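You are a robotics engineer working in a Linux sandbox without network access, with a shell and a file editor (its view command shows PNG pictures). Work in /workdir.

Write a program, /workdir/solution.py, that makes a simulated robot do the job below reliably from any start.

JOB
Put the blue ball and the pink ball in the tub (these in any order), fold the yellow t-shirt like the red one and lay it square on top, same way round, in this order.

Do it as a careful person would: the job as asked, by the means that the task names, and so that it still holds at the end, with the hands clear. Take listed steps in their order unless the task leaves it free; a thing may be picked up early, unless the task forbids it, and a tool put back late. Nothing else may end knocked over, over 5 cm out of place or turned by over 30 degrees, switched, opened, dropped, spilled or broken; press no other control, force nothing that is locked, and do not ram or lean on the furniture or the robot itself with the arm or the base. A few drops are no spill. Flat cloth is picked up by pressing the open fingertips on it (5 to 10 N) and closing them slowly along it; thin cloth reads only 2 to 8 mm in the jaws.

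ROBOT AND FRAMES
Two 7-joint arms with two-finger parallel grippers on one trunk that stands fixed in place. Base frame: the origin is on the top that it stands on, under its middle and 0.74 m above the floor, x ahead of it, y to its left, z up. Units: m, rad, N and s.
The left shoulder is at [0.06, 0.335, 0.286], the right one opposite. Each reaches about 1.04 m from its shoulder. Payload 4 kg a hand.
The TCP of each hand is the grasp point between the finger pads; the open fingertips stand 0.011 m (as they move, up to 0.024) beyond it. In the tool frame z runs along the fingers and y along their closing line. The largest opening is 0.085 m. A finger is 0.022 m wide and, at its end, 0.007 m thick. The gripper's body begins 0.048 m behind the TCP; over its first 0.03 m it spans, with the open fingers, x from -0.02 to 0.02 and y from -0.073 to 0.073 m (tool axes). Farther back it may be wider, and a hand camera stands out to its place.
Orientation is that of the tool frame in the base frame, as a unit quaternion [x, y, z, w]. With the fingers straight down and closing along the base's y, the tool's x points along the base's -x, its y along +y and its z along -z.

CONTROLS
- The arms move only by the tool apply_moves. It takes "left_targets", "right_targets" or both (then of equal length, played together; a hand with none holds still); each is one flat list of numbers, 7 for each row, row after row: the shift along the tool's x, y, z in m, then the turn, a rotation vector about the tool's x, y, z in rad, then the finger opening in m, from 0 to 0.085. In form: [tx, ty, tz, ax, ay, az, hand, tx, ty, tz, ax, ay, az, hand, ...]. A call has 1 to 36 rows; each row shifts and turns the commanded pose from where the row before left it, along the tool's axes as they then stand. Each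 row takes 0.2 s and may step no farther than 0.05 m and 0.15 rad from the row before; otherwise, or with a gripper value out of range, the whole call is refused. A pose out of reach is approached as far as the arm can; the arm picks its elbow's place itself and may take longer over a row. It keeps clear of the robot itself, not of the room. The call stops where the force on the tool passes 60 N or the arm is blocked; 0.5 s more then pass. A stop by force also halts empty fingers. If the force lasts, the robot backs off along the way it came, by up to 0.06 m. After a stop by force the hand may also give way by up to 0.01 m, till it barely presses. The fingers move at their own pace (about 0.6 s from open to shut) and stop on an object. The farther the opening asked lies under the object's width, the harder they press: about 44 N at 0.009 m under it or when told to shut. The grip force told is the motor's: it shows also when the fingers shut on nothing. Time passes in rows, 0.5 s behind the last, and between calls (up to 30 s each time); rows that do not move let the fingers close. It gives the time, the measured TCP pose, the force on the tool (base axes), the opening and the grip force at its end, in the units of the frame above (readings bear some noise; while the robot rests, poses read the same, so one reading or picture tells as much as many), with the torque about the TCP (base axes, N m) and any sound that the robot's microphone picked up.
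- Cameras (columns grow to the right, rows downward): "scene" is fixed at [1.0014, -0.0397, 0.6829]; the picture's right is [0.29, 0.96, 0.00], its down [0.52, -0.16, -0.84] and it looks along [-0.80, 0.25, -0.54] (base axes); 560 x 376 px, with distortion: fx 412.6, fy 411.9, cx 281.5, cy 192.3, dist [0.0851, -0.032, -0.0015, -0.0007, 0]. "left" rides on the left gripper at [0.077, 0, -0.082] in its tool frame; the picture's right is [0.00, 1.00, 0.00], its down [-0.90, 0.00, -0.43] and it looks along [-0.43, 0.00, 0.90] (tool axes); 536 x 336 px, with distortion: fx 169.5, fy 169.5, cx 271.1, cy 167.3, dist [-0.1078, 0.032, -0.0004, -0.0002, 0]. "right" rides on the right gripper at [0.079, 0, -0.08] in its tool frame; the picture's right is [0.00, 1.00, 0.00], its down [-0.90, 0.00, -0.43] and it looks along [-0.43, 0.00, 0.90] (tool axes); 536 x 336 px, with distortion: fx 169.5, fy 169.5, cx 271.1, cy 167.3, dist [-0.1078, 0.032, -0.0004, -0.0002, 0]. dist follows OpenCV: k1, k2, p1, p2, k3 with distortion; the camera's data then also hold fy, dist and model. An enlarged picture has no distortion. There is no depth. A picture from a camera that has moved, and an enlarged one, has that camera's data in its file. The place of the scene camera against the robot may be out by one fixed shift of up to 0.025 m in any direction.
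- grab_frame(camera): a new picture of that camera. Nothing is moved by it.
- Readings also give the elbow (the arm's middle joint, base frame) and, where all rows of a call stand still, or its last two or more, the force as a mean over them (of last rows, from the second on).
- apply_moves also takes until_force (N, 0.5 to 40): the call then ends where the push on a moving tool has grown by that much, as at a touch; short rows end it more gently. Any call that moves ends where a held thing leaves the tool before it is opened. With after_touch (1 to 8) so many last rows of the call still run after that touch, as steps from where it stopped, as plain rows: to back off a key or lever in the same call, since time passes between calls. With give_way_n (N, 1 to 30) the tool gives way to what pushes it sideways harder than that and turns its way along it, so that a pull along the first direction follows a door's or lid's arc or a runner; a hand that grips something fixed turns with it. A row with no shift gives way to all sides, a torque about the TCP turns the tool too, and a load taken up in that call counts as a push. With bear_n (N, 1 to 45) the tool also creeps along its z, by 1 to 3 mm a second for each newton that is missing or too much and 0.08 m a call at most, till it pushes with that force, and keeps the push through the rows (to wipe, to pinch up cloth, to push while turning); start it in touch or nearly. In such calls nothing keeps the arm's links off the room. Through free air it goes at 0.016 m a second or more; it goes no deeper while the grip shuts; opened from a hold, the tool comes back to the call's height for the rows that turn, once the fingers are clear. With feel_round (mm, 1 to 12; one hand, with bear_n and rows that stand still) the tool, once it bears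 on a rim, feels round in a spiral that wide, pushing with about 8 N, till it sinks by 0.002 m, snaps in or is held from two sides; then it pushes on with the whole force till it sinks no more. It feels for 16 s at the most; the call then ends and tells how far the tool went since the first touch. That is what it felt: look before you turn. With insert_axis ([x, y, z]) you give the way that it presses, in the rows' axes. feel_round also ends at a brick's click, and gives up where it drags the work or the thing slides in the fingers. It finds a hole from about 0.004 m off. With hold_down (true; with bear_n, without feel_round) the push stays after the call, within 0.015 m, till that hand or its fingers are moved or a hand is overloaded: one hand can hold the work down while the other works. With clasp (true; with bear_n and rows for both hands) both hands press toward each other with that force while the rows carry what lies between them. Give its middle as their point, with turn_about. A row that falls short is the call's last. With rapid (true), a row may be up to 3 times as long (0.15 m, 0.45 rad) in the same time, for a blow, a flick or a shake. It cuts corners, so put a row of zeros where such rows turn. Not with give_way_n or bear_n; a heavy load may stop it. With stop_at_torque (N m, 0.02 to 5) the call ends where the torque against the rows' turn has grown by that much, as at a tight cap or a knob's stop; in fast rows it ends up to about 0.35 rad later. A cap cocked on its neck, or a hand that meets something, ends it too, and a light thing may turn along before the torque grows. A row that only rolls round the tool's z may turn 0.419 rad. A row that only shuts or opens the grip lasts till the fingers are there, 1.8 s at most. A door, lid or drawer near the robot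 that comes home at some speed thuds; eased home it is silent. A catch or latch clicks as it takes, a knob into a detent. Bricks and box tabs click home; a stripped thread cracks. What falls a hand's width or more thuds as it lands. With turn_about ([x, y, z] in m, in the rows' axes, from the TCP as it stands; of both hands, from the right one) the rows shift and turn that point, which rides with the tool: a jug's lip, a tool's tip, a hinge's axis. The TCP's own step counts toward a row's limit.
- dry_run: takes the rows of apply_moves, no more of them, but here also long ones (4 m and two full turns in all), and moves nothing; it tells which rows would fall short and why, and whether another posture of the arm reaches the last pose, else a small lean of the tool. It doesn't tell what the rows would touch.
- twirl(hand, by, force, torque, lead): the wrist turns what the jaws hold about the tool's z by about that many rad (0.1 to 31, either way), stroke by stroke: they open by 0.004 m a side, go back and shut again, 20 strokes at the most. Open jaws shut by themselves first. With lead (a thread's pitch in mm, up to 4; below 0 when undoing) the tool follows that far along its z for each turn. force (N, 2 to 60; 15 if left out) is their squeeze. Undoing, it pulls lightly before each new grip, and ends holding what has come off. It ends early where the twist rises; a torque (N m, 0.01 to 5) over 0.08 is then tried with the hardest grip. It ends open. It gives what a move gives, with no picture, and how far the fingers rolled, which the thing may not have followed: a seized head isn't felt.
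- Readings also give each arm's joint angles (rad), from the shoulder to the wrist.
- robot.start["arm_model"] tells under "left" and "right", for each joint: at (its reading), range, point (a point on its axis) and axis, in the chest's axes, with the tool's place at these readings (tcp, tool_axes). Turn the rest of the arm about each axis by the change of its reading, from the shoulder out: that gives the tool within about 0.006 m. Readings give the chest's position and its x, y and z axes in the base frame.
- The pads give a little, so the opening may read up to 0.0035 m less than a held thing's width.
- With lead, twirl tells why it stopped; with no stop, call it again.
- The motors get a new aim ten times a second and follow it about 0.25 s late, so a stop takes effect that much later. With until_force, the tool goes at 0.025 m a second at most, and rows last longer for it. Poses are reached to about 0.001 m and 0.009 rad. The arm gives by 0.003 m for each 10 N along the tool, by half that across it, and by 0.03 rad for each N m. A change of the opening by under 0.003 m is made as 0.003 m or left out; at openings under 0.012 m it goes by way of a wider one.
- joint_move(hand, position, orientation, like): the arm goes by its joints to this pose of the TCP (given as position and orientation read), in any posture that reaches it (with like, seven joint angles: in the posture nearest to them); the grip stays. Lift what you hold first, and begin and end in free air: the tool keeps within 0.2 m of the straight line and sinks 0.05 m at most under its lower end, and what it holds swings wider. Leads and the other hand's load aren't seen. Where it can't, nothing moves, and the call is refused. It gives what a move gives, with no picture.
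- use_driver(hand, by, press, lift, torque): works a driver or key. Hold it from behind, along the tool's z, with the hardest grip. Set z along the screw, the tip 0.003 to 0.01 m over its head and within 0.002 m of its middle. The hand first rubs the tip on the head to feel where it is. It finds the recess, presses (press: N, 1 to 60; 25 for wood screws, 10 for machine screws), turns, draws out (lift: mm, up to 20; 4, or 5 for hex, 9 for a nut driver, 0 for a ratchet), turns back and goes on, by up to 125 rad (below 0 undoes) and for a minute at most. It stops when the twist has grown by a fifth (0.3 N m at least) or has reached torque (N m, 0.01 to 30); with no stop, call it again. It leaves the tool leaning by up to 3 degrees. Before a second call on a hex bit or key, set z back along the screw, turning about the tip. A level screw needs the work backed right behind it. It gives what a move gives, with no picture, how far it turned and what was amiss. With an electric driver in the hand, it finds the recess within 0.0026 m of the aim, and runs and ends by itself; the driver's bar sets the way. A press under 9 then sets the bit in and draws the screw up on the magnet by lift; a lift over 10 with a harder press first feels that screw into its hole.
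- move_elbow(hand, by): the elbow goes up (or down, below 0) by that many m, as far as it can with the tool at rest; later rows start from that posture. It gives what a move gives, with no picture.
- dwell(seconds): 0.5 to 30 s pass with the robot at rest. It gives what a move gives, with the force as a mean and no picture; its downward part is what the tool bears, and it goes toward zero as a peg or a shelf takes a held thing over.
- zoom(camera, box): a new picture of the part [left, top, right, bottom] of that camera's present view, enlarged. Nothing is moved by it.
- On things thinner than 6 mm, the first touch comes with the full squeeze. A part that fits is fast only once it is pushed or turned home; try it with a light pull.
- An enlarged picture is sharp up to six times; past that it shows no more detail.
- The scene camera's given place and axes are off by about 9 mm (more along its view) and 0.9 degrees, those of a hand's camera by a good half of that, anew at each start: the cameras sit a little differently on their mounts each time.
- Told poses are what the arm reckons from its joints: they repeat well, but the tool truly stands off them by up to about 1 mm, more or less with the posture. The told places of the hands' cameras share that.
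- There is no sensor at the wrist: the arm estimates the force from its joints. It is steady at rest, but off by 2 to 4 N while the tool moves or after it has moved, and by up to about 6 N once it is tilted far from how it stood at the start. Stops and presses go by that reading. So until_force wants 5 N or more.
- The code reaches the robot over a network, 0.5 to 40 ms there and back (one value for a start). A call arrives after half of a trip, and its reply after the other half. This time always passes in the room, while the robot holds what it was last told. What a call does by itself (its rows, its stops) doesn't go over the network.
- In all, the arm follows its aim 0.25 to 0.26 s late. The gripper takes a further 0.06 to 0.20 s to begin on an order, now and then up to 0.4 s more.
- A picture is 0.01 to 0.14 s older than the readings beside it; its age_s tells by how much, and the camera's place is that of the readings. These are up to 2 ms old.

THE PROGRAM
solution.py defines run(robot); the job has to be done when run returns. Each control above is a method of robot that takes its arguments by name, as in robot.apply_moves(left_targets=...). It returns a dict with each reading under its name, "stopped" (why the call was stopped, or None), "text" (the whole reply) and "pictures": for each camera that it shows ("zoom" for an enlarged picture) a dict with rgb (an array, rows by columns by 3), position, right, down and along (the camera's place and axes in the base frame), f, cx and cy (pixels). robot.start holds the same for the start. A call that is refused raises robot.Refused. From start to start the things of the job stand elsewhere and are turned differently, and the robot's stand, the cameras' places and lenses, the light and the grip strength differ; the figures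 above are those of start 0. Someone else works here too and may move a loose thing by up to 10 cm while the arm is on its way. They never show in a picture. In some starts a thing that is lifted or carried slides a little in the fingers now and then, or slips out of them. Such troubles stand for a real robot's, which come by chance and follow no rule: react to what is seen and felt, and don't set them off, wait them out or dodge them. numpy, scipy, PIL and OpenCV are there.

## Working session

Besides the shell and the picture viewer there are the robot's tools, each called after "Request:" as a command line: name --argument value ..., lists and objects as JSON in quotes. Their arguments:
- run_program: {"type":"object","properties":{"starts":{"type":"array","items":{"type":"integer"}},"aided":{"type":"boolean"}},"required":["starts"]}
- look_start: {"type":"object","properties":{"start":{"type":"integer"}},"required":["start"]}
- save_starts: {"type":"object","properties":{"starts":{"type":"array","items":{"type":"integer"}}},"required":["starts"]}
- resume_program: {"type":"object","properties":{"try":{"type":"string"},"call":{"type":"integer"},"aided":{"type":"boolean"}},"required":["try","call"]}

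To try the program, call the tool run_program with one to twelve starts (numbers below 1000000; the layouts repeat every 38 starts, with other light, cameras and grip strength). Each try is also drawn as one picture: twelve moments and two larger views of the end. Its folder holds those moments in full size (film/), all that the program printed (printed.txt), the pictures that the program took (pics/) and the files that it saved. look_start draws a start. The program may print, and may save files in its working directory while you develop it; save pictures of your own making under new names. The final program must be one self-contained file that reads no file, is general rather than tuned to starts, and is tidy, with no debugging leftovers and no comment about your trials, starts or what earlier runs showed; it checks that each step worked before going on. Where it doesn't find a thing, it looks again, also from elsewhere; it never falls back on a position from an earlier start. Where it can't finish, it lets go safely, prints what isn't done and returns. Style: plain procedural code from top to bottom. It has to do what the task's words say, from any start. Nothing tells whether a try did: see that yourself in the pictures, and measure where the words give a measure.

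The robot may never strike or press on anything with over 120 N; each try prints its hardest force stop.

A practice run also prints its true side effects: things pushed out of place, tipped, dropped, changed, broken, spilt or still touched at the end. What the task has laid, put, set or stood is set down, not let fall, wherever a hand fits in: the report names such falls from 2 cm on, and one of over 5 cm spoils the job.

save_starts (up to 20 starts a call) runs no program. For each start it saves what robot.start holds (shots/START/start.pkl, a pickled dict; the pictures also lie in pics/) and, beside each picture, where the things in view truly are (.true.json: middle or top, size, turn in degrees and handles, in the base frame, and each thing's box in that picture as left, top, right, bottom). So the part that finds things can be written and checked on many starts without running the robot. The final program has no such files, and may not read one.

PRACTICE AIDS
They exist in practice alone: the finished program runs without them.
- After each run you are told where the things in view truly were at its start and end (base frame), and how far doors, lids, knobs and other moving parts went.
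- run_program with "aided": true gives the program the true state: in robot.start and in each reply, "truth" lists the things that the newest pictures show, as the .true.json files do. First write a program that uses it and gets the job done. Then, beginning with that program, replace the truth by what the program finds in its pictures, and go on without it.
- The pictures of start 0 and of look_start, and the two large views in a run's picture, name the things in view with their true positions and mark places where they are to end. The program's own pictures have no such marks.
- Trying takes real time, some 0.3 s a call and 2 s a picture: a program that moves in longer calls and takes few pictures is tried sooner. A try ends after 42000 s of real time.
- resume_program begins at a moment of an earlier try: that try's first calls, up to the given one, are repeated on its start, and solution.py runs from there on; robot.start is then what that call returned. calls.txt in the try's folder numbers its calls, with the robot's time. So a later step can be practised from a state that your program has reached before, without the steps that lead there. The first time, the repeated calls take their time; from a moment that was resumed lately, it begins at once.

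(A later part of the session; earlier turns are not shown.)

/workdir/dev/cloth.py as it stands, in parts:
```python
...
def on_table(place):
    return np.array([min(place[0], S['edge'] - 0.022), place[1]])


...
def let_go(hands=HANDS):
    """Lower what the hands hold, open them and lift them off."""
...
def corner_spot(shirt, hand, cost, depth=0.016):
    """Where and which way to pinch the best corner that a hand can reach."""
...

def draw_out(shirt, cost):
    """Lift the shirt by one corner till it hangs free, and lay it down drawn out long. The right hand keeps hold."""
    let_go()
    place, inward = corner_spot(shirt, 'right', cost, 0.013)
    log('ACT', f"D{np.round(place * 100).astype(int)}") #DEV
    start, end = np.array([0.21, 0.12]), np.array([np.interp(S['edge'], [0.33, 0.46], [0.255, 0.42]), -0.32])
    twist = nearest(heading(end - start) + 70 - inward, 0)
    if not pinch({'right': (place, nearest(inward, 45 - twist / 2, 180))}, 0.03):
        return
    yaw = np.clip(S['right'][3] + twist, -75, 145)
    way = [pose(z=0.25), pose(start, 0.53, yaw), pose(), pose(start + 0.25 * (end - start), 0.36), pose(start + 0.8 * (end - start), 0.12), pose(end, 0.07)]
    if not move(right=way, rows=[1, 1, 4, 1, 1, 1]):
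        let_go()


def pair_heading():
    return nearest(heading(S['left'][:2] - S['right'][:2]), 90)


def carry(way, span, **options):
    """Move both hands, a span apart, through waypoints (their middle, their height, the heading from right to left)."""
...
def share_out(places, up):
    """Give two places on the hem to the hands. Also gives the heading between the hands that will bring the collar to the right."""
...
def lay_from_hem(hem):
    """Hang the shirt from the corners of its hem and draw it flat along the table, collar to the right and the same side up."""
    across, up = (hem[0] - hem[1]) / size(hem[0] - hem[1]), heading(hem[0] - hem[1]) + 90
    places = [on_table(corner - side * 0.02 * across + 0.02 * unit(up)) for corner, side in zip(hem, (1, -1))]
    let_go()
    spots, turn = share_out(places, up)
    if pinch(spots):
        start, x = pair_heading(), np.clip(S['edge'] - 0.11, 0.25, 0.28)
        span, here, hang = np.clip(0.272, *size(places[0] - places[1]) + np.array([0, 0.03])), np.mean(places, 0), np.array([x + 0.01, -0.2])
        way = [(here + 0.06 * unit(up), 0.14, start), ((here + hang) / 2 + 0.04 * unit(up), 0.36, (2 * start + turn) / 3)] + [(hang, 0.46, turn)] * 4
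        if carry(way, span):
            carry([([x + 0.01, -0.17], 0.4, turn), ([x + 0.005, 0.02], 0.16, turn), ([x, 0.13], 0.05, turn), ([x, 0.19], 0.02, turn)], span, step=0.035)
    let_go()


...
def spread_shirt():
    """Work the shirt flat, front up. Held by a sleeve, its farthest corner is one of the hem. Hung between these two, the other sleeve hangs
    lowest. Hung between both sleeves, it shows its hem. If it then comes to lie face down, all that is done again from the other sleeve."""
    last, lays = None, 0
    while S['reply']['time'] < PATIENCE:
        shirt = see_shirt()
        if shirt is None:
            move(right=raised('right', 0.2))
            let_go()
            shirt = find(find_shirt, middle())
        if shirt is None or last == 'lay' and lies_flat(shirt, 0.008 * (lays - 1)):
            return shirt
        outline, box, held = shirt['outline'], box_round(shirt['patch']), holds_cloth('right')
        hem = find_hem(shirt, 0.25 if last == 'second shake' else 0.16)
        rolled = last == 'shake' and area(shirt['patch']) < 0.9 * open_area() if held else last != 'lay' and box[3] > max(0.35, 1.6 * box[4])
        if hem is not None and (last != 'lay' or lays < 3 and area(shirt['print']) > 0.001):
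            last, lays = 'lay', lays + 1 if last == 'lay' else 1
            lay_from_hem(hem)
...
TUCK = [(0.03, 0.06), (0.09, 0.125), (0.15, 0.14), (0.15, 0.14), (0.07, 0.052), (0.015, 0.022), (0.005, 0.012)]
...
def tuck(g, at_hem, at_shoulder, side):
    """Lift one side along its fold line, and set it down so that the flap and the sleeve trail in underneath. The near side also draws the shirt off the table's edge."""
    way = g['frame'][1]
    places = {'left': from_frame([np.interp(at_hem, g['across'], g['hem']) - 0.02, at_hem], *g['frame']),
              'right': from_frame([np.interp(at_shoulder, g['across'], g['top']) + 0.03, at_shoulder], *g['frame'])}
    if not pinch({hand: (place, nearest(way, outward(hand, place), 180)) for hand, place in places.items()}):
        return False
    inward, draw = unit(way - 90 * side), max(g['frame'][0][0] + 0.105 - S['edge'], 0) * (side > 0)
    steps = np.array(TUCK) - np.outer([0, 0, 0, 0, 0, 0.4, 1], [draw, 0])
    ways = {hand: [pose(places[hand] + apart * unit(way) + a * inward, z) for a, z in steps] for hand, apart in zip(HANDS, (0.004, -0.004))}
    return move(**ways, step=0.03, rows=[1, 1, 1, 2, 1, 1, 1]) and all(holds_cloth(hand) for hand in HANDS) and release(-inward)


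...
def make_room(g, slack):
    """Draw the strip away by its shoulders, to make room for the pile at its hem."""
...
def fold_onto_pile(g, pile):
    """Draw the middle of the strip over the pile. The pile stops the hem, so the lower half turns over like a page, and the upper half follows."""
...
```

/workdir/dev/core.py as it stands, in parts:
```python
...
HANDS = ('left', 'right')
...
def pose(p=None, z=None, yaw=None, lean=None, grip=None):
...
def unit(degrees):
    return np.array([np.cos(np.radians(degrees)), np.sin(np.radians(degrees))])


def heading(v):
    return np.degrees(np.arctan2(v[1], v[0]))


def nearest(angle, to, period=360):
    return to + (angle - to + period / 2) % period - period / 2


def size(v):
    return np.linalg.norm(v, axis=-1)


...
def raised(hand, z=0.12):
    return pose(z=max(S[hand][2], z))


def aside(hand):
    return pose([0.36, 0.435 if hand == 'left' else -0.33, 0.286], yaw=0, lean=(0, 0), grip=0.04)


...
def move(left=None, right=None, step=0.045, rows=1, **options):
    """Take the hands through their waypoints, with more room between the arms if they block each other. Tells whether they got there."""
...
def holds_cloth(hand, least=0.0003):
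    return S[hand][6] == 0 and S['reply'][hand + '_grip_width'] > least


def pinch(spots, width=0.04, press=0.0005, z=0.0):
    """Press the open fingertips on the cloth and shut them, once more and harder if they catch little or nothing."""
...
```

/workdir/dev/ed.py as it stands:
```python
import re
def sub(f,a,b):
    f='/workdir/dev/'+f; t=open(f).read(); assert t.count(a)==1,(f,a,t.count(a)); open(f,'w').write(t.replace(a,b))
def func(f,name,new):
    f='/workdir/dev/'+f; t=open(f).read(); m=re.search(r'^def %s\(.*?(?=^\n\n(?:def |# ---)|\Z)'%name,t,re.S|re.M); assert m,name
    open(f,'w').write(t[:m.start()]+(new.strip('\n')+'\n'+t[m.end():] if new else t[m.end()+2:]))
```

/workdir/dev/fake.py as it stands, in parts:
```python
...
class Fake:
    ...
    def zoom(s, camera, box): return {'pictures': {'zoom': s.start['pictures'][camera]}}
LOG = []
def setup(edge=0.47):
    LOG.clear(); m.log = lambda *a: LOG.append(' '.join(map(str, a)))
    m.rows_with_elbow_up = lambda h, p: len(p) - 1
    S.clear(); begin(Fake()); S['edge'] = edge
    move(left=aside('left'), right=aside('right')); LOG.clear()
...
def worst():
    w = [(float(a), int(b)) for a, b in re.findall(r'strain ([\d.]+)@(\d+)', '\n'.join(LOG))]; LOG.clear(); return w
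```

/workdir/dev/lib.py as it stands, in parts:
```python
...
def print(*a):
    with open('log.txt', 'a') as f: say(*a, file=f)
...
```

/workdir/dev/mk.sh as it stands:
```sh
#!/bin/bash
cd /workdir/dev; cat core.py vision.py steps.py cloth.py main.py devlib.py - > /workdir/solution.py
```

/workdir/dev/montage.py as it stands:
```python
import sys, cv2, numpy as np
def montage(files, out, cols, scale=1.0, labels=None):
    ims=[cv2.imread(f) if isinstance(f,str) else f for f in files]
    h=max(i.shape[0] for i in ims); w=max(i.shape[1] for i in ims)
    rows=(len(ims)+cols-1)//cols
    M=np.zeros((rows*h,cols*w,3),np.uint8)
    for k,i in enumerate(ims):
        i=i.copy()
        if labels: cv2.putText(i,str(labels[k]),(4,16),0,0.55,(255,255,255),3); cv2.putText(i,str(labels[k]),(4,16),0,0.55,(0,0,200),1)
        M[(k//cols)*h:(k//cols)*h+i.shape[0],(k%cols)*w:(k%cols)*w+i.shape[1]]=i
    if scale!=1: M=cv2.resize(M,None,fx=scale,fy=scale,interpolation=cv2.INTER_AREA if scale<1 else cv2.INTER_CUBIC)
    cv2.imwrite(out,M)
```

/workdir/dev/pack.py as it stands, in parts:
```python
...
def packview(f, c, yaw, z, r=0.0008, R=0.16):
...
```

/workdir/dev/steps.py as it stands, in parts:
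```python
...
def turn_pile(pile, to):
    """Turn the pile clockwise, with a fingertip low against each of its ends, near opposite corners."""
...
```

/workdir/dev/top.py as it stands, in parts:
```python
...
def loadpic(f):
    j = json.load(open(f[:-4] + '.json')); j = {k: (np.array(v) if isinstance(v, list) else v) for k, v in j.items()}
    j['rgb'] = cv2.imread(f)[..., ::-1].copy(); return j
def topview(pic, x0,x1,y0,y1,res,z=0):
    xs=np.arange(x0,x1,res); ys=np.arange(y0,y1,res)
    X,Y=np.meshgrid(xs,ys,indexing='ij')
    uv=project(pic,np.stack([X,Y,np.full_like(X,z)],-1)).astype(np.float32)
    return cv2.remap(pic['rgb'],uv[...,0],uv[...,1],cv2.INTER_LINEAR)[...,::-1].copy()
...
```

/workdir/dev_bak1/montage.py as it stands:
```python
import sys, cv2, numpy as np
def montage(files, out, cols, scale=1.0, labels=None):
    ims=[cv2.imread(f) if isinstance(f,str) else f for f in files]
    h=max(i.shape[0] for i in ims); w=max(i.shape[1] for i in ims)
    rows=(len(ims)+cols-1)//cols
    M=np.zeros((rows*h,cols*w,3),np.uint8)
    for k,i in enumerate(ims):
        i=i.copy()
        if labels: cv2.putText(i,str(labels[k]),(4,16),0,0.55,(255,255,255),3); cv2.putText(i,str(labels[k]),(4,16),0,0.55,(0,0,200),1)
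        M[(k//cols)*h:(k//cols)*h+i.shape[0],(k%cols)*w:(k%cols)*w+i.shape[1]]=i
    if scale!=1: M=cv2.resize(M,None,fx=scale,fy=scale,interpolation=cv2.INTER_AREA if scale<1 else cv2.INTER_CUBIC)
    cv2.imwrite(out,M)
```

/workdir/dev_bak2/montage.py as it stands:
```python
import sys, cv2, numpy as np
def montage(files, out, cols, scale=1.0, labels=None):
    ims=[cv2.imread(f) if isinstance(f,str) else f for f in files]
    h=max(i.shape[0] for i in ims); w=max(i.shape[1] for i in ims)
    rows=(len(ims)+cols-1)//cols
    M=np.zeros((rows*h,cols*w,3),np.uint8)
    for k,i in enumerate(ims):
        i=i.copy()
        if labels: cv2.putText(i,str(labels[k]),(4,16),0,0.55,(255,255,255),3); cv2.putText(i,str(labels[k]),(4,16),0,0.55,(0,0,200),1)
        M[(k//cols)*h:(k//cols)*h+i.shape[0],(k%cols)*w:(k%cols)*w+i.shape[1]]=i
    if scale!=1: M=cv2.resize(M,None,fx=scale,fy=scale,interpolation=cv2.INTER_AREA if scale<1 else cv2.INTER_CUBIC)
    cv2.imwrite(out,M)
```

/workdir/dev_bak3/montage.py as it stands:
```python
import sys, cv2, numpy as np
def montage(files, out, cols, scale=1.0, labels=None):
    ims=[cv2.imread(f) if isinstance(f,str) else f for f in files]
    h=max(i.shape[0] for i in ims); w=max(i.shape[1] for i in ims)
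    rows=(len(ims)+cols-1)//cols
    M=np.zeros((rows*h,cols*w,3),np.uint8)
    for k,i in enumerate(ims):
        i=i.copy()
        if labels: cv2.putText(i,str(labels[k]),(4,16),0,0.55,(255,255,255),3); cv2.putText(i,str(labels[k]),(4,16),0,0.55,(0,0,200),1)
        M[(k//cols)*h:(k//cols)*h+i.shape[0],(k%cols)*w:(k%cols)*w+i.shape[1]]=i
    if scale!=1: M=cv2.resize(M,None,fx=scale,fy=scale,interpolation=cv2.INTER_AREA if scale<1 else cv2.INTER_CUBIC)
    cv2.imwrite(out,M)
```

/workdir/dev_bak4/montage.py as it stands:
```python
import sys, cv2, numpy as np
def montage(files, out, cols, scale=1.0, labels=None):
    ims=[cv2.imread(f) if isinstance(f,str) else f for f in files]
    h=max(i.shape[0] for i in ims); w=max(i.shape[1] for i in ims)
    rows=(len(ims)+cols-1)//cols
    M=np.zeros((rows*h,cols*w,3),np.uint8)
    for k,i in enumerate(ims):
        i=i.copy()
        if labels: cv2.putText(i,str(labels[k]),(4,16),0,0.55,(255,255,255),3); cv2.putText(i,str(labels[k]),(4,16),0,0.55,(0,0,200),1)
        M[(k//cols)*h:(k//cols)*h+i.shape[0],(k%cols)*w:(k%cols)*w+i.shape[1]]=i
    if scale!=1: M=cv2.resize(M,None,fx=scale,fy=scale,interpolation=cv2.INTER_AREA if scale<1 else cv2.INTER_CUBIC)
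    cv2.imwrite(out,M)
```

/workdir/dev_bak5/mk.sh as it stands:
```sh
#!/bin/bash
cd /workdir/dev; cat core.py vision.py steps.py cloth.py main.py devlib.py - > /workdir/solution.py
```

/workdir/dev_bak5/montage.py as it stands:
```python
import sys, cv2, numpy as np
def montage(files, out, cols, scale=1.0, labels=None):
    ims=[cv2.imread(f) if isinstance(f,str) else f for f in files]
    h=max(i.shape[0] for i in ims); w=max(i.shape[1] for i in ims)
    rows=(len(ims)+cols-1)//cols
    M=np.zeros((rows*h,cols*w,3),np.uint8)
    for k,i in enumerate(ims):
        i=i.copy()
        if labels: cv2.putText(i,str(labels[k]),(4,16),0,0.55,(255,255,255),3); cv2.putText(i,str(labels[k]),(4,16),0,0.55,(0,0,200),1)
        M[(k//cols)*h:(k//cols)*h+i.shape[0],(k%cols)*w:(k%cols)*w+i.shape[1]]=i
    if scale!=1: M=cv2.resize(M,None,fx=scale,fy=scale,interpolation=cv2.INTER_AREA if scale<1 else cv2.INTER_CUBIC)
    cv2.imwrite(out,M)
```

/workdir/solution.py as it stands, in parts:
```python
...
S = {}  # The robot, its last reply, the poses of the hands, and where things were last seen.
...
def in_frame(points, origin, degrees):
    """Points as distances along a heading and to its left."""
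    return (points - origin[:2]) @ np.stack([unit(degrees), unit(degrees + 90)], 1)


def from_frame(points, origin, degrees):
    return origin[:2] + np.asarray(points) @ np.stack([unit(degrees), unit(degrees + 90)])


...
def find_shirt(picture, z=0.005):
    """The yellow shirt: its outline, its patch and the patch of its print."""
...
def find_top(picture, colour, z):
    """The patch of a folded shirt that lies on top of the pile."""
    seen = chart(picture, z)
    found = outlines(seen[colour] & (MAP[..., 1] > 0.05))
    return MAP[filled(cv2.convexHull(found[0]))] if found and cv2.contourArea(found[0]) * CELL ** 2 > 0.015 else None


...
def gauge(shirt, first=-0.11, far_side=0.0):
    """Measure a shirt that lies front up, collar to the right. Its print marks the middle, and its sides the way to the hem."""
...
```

```bash
cd /workdir; cat runs/059_start91/printed.txt | head -3; cat > dev/endpack.py <<'EOF'
"""endpack.py RUN start:x,y,yaw ...: last top view of the packet in the true frame of the red shirt, with its measures"""
import sys,glob,json; sys.path[:0]=['/workdir/dev','/workdir']
from pack import *
import solution as m
ims=[];L=[]
for a in sys.argv[2:]:
    k,v=a.split(':'); x,y,yaw=map(float,v.split(','))
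    zs=[f for f in sorted(glob.glob(f'/workdir/runs/{sys.argv[1]}_start{k}/pics/*zoom.png')) if json.load(open(f[:-4]+'.json'))['position'][0]<0.8][-7:]
    f=min(zs[::-1],key=lambda f:np.hypot(*(np.array(json.load(open(f[:-4]+'.json'))['position'][:2])-[x,y])))
    p=m.in_frame(m.find_top(loadpic(f),'yellow',0.055),np.array([x,y]),yaw-90)*1000
    print(k,'along',p[:,0].min().round(),p[:,0].max().round(),'across',p[:,1].min().round(),p[:,1].max().round(),'size',np.ptp(p,axis=0).round())
    ims.append(packview(f,[x,y],yaw,0.058)); L.append(k)
montage([cv2.resize(i,None,fx=0.6,fy=0.6,interpolation=cv2.INTER_AREA) for i in ims],'/workdir/view/a.png',5,1,L)
EOF
python dev/endpack.py 059 91:.139,.564,96 97:.069,.548,95 102:.044,.589,84 105:.16,.56,88 106:.108,.533,96 108:.148,.56,97 109:.078,.588,82 110:.101,.567,93 111:.086,.542,72 112:.179,.584,100
```

```text
91 along -108.0 118.0 across -89.0 88.0 size [225. 176.]
97 along -107.0 113.0 across -96.0 93.0 size [220. 190.]
102 along -128.0 95.0 across -103.0 97.0 size [223. 201.]
105 along -117.0 114.0 across -109.0 79.0 size [231. 188.]
106 along -120.0 97.0 across -91.0 89.0 size [218. 179.]
108 along -108.0 113.0 across -103.0 100.0 size [222. 203.]
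109 along -108.0 120.0 across -88.0 111.0 size [228. 199.]
110 along -106.0 116.0 across -96.0 90.0 size [222. 185.]
111 along -105.0 106.0 across -89.0 102.0 size [211. 191.]
112 along -115.0 104.0 across -95.0 98.0 size [219. 193.]
```

View /workdir/view/a.png

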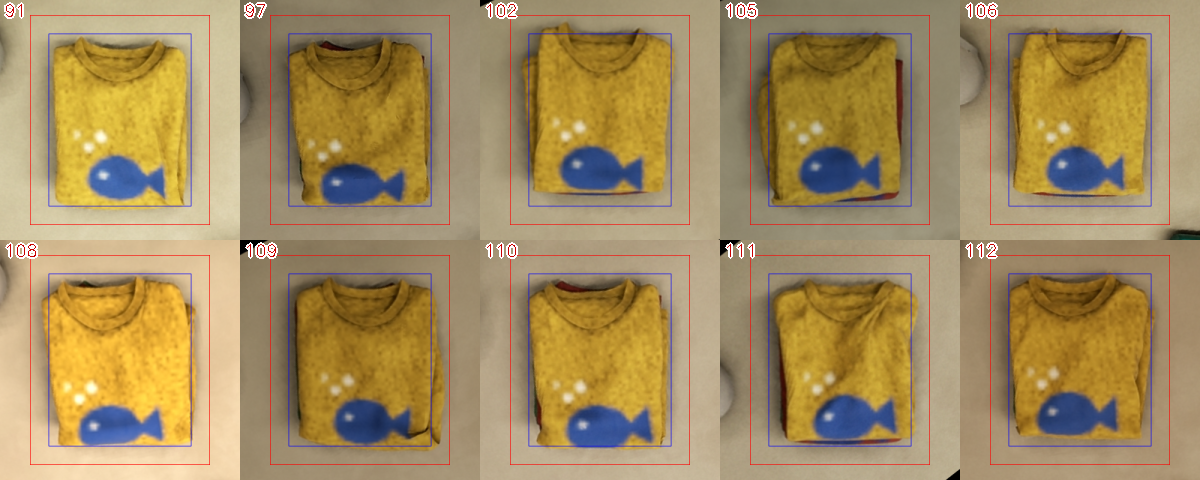

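```bash
cd /workdir; cat > dev/looks.py <<'EOF'
"""looks.py COLS RUN_start:lo-hi: top views of the shirt looks of any run"""
import sys,glob,os,json,cv2; sys.path[:0]=['/workdir/dev','/workdir']
from top import loadpic, topview
from montage import montage
ims=[];L=[]
for a in sys.argv[2:]:
    run,rng=a.split(':'); lo,hi=map(int,rng.split('-'))
    F=[f for f in sorted(glob.glob('/workdir/runs/%s/pics/*zoom.png'%run.replace('_','_start'))) if (p:=json.load(open(f[:-4]+'.json')))['right'][1]<-0.99 and abs(p['position'][1]-0.015)<0.028 and p['position'][2]<0.6]
    print(run,len(F))
    for f in F[lo:hi+1]:
        ims.append(cv2.resize(topview(loadpic(f),0,0.46,-0.36,0.3,0.002,0.006),None,fx=.6,fy=.6,interpolation=cv2.INTER_AREA)); L.append(run[4:]+'_'+os.path.basename(f)[:3])
montage(ims,'/workdir/view/a.png',int(sys.argv[1]),1,L)
EOF
python dev/looks.py 6 059_78:0-30 059_86:0-30
```

```text
059_78 23
059_86 14
```

View /workdir/view/a.png

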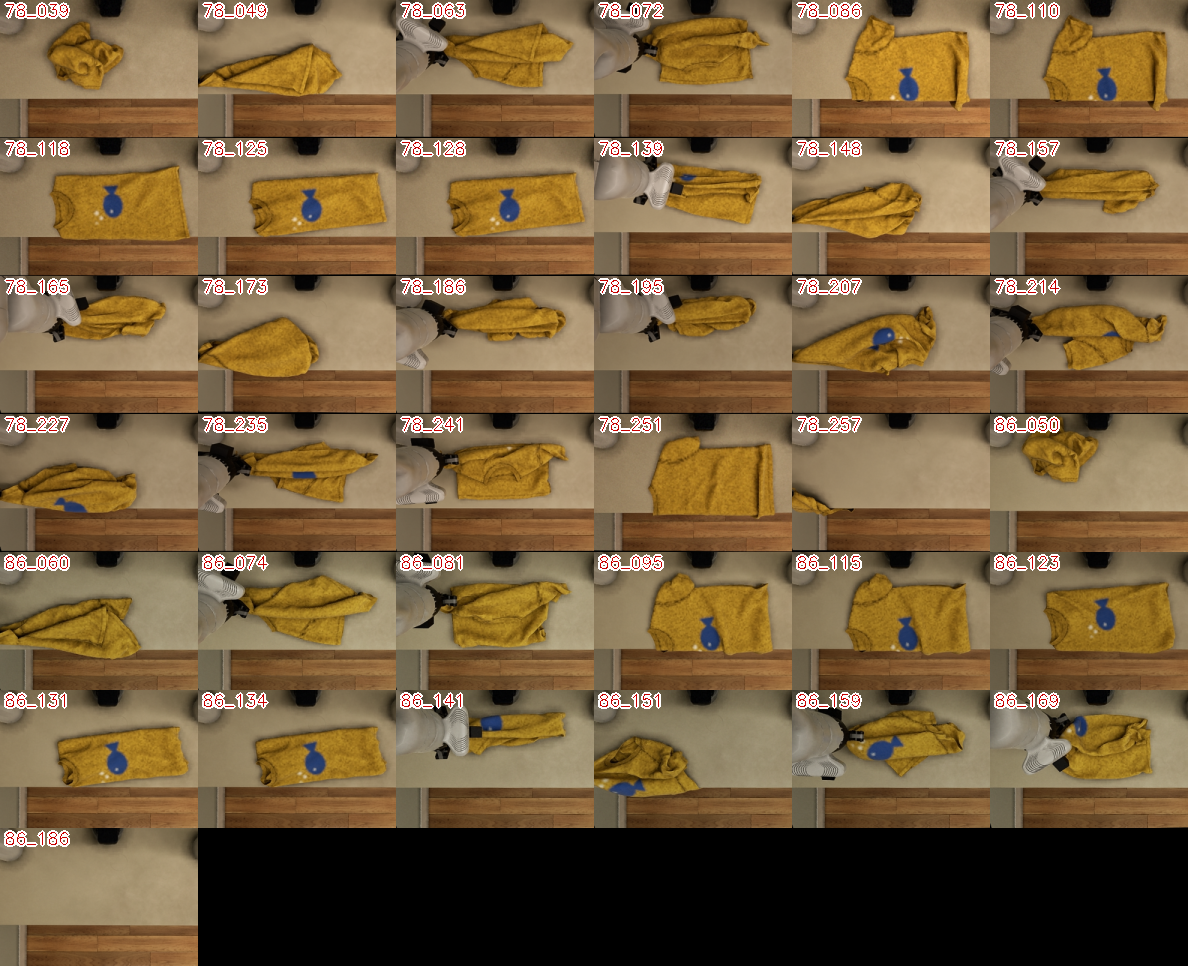

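```bash
cd /workdir; printf "PATIENCE = 1100\n" > /tmp/dev.py; dev/mk.sh < /tmp/dev.py; cat > dev/gz.py <<'EOF'
"""gz.py EDGE RUN_start_pic ...: gauge replay with pictures"""
import sys,glob,cv2; sys.path[:0]=['/workdir/dev','/workdir']
from top import loadpic, topview
from montage import montage
import solution as m, numpy as np
m.log=print; m.S['edge']=float(sys.argv[1]); ims=[]
for a in sys.argv[2:]:
    r,k,n=a.split('_'); pic=loadpic(f'/workdir/runs/{r}_start{k}/pics/{n}_zoom.png'); print(a,end=' ')
    g=m.gauge(m.find_shirt(pic)); im=topview(pic,0.04,0.38,-0.24,0.3,0.00125,0.006).copy()
    at=np.clip(g['neck'],-.025,.025)-0.086; p=m.from_frame([np.interp(at,g['across'],g['top'])+.03,at],*g['frame'])
    cv2.circle(im,(int((p[1]+.24)/.00125),int((p[0]-.04)/.00125)),4,(0,0,255),-1); ims.append(im)
montage(ims,'/workdir/view/a.png',3,1,sys.argv[2:])
EOF
python dev/gz.py 0.325 059_78_110 059_78_118 059_78_125 059_86_115 059_86_123 059_86_131
```

```text
059_78_110 GAUGE [0.287 0.028] 88 neck 58 hem 0 0 202 193 193 194 197 | top 0 174 191 202 207 198 189 | near 221 199 167 175 181 189 | far 55 45 47 45 45 45 |
059_78_118 GAUGE [0.216 0.014] 94 neck -13 hem 244 240 236 232 232 226 228 | top 187 201 193 193 199 197 187 | near 101 97 96 98 96 102 | far 114 117 121 125 132 138 |
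059_78_125 GAUGE [0.23  0.017] 93 neck -15 hem 0 246 242 240 232 227 225 | top 168 195 189 195 207 196 192 | near 99 99 100 99 99 100 | far 86 81 77 74 71 69 |
059_86_115 GAUGE [0.277 0.025] 89 neck 58 hem 0 88 208 203 199 196 192 | top 0 160 184 201 201 196 189 | near 203 178 163 168 171 166 | far 53 52 47 54 57 50 |
059_86_123 GAUGE [0.212 0.023] 94 neck -22 hem 225 225 221 218 216 214 220 | top 182 184 183 188 203 193 187 | near 95 95 95 95 95 95 | far 108 112 120 124 132 134 |
059_86_131 GAUGE [0.233 0.027] 96 neck 40 hem 0 232 237 220 218 209 217 | top 0 180 180 188 189 190 157 | near 90 90 92 94 94 91 | far 72 67 69 65 71 71 |
```

View /workdir/view/a.png

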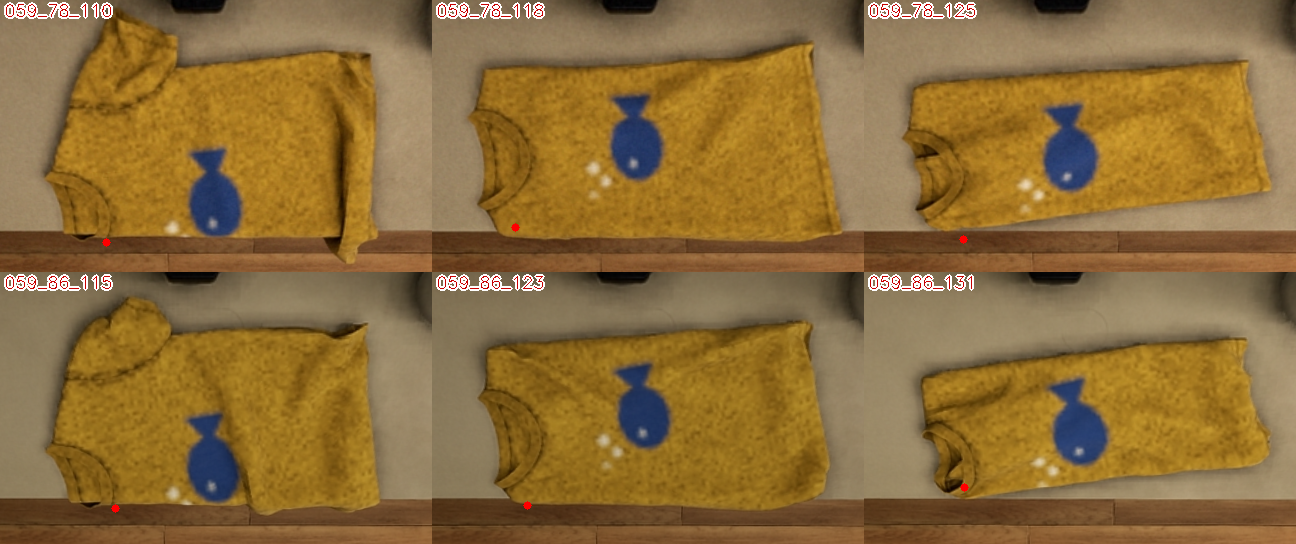

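```bash
cd /tmp; cat > /tmp/k.py <<'EOF'
import sys; sys.path.insert(0,'/workdir/dev')
from fake import *
# lay from hem: hang place
for hem in ([[0.27,0.14],[0.27,-0.15]],[[0.27,-0.15],[0.27,0.14]],[[0.1,0.2],[0.33,0.2]]):
  hem=np.array(hem)
  for x,hx,hy in ((0.25,0.26,-0.2),(0.25,0.23,-0.2),(0.23,0.22,-0.2),(0.23,0.21,-0.16),(0.22,0.2,-0.2)):
    setup(0.325)
    across, up = (hem[0] - hem[1]) / size(hem[0] - hem[1]), heading(hem[0] - hem[1]) + 90
    places = [on_table(corner - side * 0.02 * across + 0.02 * unit(up)) for corner, side in zip(hem, (1, -1))]
    spots, turn = share_out(places, up); pinch(spots); LOG.clear()
    start=pair_heading(); span, here, hang = 0.272, np.mean(places, 0), np.array([hx,hy])
    carry([(here + 0.06 * unit(up), 0.14, start), ((here + hang) / 2 + 0.04 * unit(up), 0.36, (2 * start + turn) / 3)] + [(hang, 0.46, turn)] * 4, span)
    l=[S[h][4:6].round().tolist() for h in HANDS]
    carry([([hx, hy+0.03], 0.4, turn), ([(hx+x)/2, 0.02], 0.16, turn), ([x, 0.13], 0.05, turn), ([x, 0.19], 0.02, turn)], span, step=0.035)
    print(round(up),turn,x,hx,hy,worst(),l,[S[h][4:6].round().tolist() for h in HANDS])
for xl,xr in ((0.11,0.12),(0.11,0.08),(0.09,0.07)):
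    setup(0.325); pinch({'left':(np.array([0.19,0.21]),-90),'right':(np.array([0.21,-0.13]),90)}); LOG.clear()
    move(left=[pose([0.33,0.21],0.14),pose([xl,0.21],0.012),pose([xl-0.035,0.21],0.014),pose(z=0.1)],right=[pose([0.35,-0.13],0.14),pose([xr,-0.13],0.012),pose([xr-0.035,-0.13],0.014),pose(z=0.1)],step=0.03); print(xl,xr,worst(),[S[h][4:6].round().tolist() for h in HANDS])
for st,en in (([0.21,0.12,0.53],[0.255,-0.32]),([0.17,0.12,0.58],[0.22,-0.3]),([0.15,0.14,0.6],[0.2,-0.28]),([0.17,0.16,0.6],[0.18,-0.26])):
    setup(0.325); st,en=np.array(st),np.array(en); move(right=pose([0.2,-0.1],0.1,45,grip=0)); LOG.clear(); s=st[:2]
    move(right=[pose(z=0.25), pose(s, st[2], 60), pose(), pose(s + 0.25 * (en - s), 0.36), pose(s + 0.8 * (en - s), 0.12), pose(en, 0.07)]); print(st,en,worst(),S['right'][4:6].round())
EOF
python /tmp/k.py
```

```text
180 180 0.25 0.26 -0.2 [(0.0, 36), (0.0, 0)] [[3.0, -17.0], [8.0, 4.0]] [[-8.0, 19.0], [-14.0, 12.0]]
180 180 0.25 0.23 -0.2 [(0.0, 36), (0.0, 0)] [[2.0, -13.0], [9.0, 6.0]] [[3.0, 22.0], [-7.0, 12.0]]
180 180 0.23 0.22 -0.2 [(0.0, 39), (0.0, 0)] [[2.0, -12.0], [9.0, 8.0]] [[7.0, 22.0], [-6.0, 3.0]]
180 180 0.23 0.21 -0.16 [(0.0, 39), (0.0, 0)] [[2.0, -6.0], [6.0, 4.0]] [[6.0, 22.0], [-6.0, 8.0]]
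180 180 0.22 0.2 -0.2 [(0.0, 36), (0.0, 0)] [[1.0, -11.0], [9.0, 4.0]] [[8.0, 22.0], [-2.0, 6.0]]
0 0 0.25 0.26 -0.2 [(0.0, 1), (0.0, 1)] [[13.0, -18.0], [1.0, 1.0]] [[3.0, -1.0], [3.0, 3.0]]
0 0 0.25 0.23 -0.2 [(0.004, 13), (0.004, 13)] [[10.0, -17.0], [-4.0, 3.0]] [[1.0, -0.0], [1.0, 4.0]]
0 0 0.23 0.22 -0.2 [(0.006, 13), (0.006, 13)] [[8.0, -19.0], [-6.0, 4.0]] [[1.0, -0.0], [-1.0, 3.0]]
0 0 0.23 0.21 -0.16 [(0.0, 7), (0.0, 1)] [[7.0, -12.0], [-0.0, -0.0]] [[2.0, -1.0], [2.0, 2.0]]
0 0 0.22 0.2 -0.2 [(0.01, 13), (0.01, 13)] [[4.0, -19.0], [-9.0, 3.0]] [[1.0, -1.0], [1.0, 2.0]]
270 0 0.25 0.26 -0.2 [(0.0, 1), (0.0, 27)] [[13.0, -18.0], [2.0, 1.0]] [[2.0, -4.0], [1.0, 2.0]]
270 0 0.25 0.23 -0.2 [(0.004, 13), (0.004, 13)] [[21.0, -23.0], [-4.0, 3.0]] [[3.0, -5.0], [-0.0, 3.0]]
270 0 0.23 0.22 -0.2 [(0.007, 13), (0.006, 13)] [[21.0, -22.0], [-6.0, 4.0]] [[1.0, -5.0], [-1.0, 2.0]]
270 0 0.23 0.21 -0.16 [(0.0, 1), (0.0, 26)] [[6.0, -13.0], [4.0, 0.0]] [[1.0, -3.0], [1.0, 2.0]]
270 0 0.22 0.2 -0.2 [(0.01, 13), (0.01, 13)] [[13.0, -18.0], [-9.0, 3.0]] [[1.0, -4.0], [-1.0, 2.0]]
0.11 0.12 [(0.0, 16)] [[-25.0, 16.0], [-10.0, -9.0]]
0.11 0.08 [(0.001, 16)] [[-34.0, 12.0], [-31.0, -5.0]]
0.09 0.07 [(0.041, 11)] [[-8.0, 23.0], [-10.0, -8.0]]
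[0.21 0.12 0.53] [ 0.255 -0.32 ] [(0.0, 11)] [-10.   5.]
[0.17 0.12 0.58] [ 0.22 -0.3 ] [(0.0, 12)] [-16.   2.]
[0.15 0.14 0.6 ] [ 0.2  -0.28] [(0.0, 12)] [-19.  -2.]
[0.17 0.16 0.6 ] [ 0.18 -0.26] [(0.0, 12)] [-18.  -9.]
```

```bash
cd /workdir; ls runs/059_start86/film | tail -4 | tr '\n' ' '; tail -62 runs/059_start86/calls.txt | head -22 | tr '\n' ';'; ls runs/059_start86/pics | grep png | sed -n '/^169/,/^187/p' | tr '\n' ' '; python - <<'EOF'
import sys,glob,cv2,json; sys.path.insert(0,'/workdir/dev')
from montage import montage
F=[f for f in sorted(glob.glob('/workdir/runs/059_start86/pics/*.png')) if 170<=int(f.split('/')[-1][:3])<=184][-12:]
montage([cv2.resize(cv2.imread(f),(300,188)) for f in F],'/workdir/view/a.png',4,1,[f.split('/')[-1][:5]+str([round(v*100) for v in json.load(open(f[:-4]+'.json'))['position']]) for f in F])
EOF
```

```text
08_239s.png 09_286s.png 10_361s.png 11_430s.png 128 330.7 s zoom;129 334.1 s apply_moves;130 335.6 s apply_moves;131 339.7 s apply_moves;132 342.7 s apply_moves;133 344.4 s apply_moves;134 346.8 s apply_moves;135 349.2 s apply_moves;136 349.2 s grab_frame;137 349.2 s zoom;138 351.9 s apply_moves;139 355.8 s joint_move;140 358.7 s apply_moves;141 361.5 s apply_moves;142 362.9 s move_elbow;143 366.1 s apply_moves;144 367.2 s move_elbow;145 370.4 s apply_moves;146 373.0 s move_elbow;147 377.4 s apply_moves;148 380.0 s apply_moves;149 388.5 s apply_moves;169_zoom.png 185_right.png 186_zoom.png 188_right.png 189_zoom.png 191_right.png 192_zoom.png 195_right.png 196_zoom.png 198_right.png 199_zoom.png 201_right.png 202_zoom.png 204_left.png 205_zoom.png 210_left.png 211_zoom.png 214_left.png 215_zoom.png 217_right.png 218_zoom.png 222_right.png 223_zoom.png Traceback (most recent call last):
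  File "<stdin>", line 4, in <module>
  File "/workdir/dev/montage.py", line 4, in montage
    h=max(i.shape[0] for i in ims); w=max(i.shape[1] for i in ims)
ValueError: max() iterable argument is empty
```

View /workdir/view/a.png

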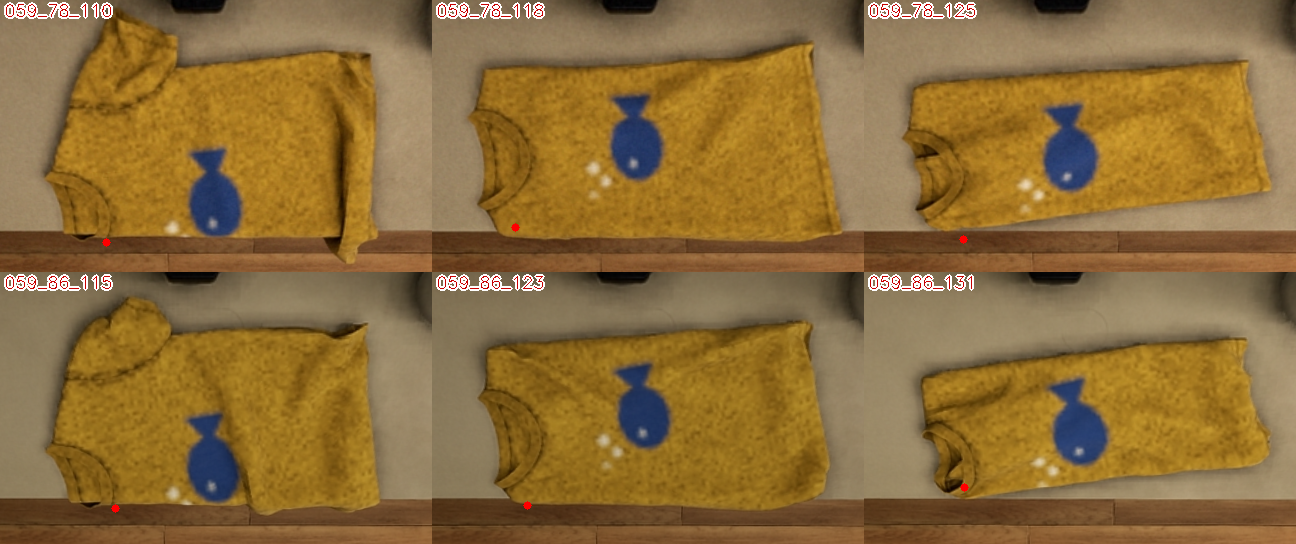

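```bash
cd /workdir/dev; python - <<'EOF'
from ed import *
func('cloth.py', 'draw_out', '''def trail(twist=0):
    """Lift the shirt in the right hand till it hangs free, and lay it down drawn out long, away from the table's edge."""
    first, last, z = (np.interp(S['edge'], [0.33, 0.46], ends) for ends in ([0.16, 0.21], [0.22, 0.42], [0.59, 0.53]))
    start, end = np.array([first, 0.12]), np.array([last, -0.32])
    way = [pose(z=0.25), pose(start, z, np.clip(S['right'][3] + twist, -75, 145)), pose(),
           pose(start + 0.25 * (end - start), 0.36), pose(start + 0.8 * (end - start), 0.12), pose(end, 0.07)]
    if not move(right=way, rows=[1, 1, 4, 1, 1, 1]):
        let_go()


def draw_out(shirt, cost):
    """Draw the shirt out by one corner. The right hand keeps hold."""
    let_go()
    place, inward = corner_spot(shirt, 'right', cost, 0.013)
    twist = nearest(np.interp(S['edge'], [0.33, 0.46], [-12, 5]) - inward, 0)
    if pinch({'right': (place, nearest(inward, 45 - twist / 2, 180))}, 0.03):
        trail(twist)
''')
sub('cloth.py', """            move(right=raised('right', 0.2))
            let_go()
""", """            if holds_cloth('right'):
                trail()
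            let_go()
""")
sub('cloth.py', """        start, x = pair_heading(), np.clip(S['edge'] - 0.11, 0.25, 0.28)
        span, here, hang = np.clip(0.272, *size(places[0] - places[1]) + np.array([0, 0.03])), np.mean(places, 0), np.array([x + 0.01, -0.2])
""", """        start, x = pair_heading(), np.interp(S['edge'], [0.33, 0.4], [0.235, 0.28])
        hang = np.array([np.interp(S['edge'], [0.33, 0.41], [0.22, 0.29]), -0.2])
        span, here = np.clip(0.272, *size(places[0] - places[1]) + np.array([0, 0.03])), np.mean(places, 0)
""")
sub('cloth.py', "carry([([x + 0.01, -0.17], 0.4, turn), ([x + 0.005, 0.02], 0.16, turn),", "carry([(hang + [0, 0.03], 0.4, turn), ([(hang[0] + x) / 2, 0.02], 0.16, turn),")
sub('cloth.py', """    inward, draw = unit(way - 90 * side), max(g['frame'][0][0] + 0.105 - S['edge'], 0) * (side > 0)
    steps = np.array(TUCK) - np.outer([0, 0, 0, 0, 0, 0.4, 1], [draw, 0])
    ways = {hand: [pose(places[hand] + apart * unit(way) + a * inward, z) for a, z in steps] for hand, apart in zip(HANDS, (0.004, -0.004))}
""", """    inward, ways = unit(way - 90 * side), {}
    for hand, apart, room in zip(HANDS, (0.004, -0.004), (0.195, 0.222)):
        draw = max(places[hand][0] + room - S['edge'], 0) * (side > 0)
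        steps = TUCK - np.outer([0, 0, 0, 0, 0, 0.4, 1], [draw, 0])
        ways[hand] = [pose(places[hand] + apart * unit(way) + a * inward, z) for a, z in steps]
""")
EOF
./mk.sh < /tmp/dev.py; cd /tmp; python - <<'EOF'
import sys; sys.path.insert(0,'/workdir/dev')
from fake import *
from top import loadpic
setup(0.325); m.log=lambda *a: LOG.append(' '.join(map(str,a)))
sh=find_shirt(loadpic('/workdir/runs/059_start78/pics/110_zoom.png')); g=gauge(sh,0.0)
print(tuck(g,0.09,0.076,1),worst(),S['left'].round(3),S['right'].round(3))
draw_out(sh,0); print(worst(),S['right'].round(3)); lay_from_hem(np.array([[0.27,0.14],[0.27,-0.15]])); print(worst())
sh=find_shirt(loadpic('/workdir/runs/059_start78/pics/125_zoom.png')); g=gauge(sh); m.see_shirt=lambda: sh; make_room(g,0); print(worst())
g['frame']=(np.array([0.237,-0.17]),90); S['pile']=np.array([0.265,0.21,90,0.2,0.17,0.042]); fold_onto_pile(g,S['pile']); print(worst()); move(left=aside('left'),right=aside('right')); turn_pile(S['pile'],10); print(worst())
EOF
```

```text
True [(0.0, 0), (0.0, 0), (0.001, 16)] [ 1.0000e-01  2.0600e-01  1.0200e-01 -6.8915e+01 -2.0289e+01  1.6034e+01
  2.5000e-02] [ 7.4000e-02 -1.6100e-01  1.0200e-01  9.6085e+01 -9.0880e+00 -1.4664e+01
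  2.5000e-02]
[(0.003, 26), (0.0, 12)] [  0.22   -0.32    0.07  -12.    -16.432   1.353   0.   ]
[(0.0, 11), (0.0, 0), (0.0, 39), (0.0, 0), (0.0, 0)]
[(0.0, 33), (0.0, 38), (0.0, 38)]
[(0.045, 11), (0.0, 0), (0.0, 24), (0.0, 24)]
[(0.0, 25), (0.0, 0), (0.0, 0)]
```

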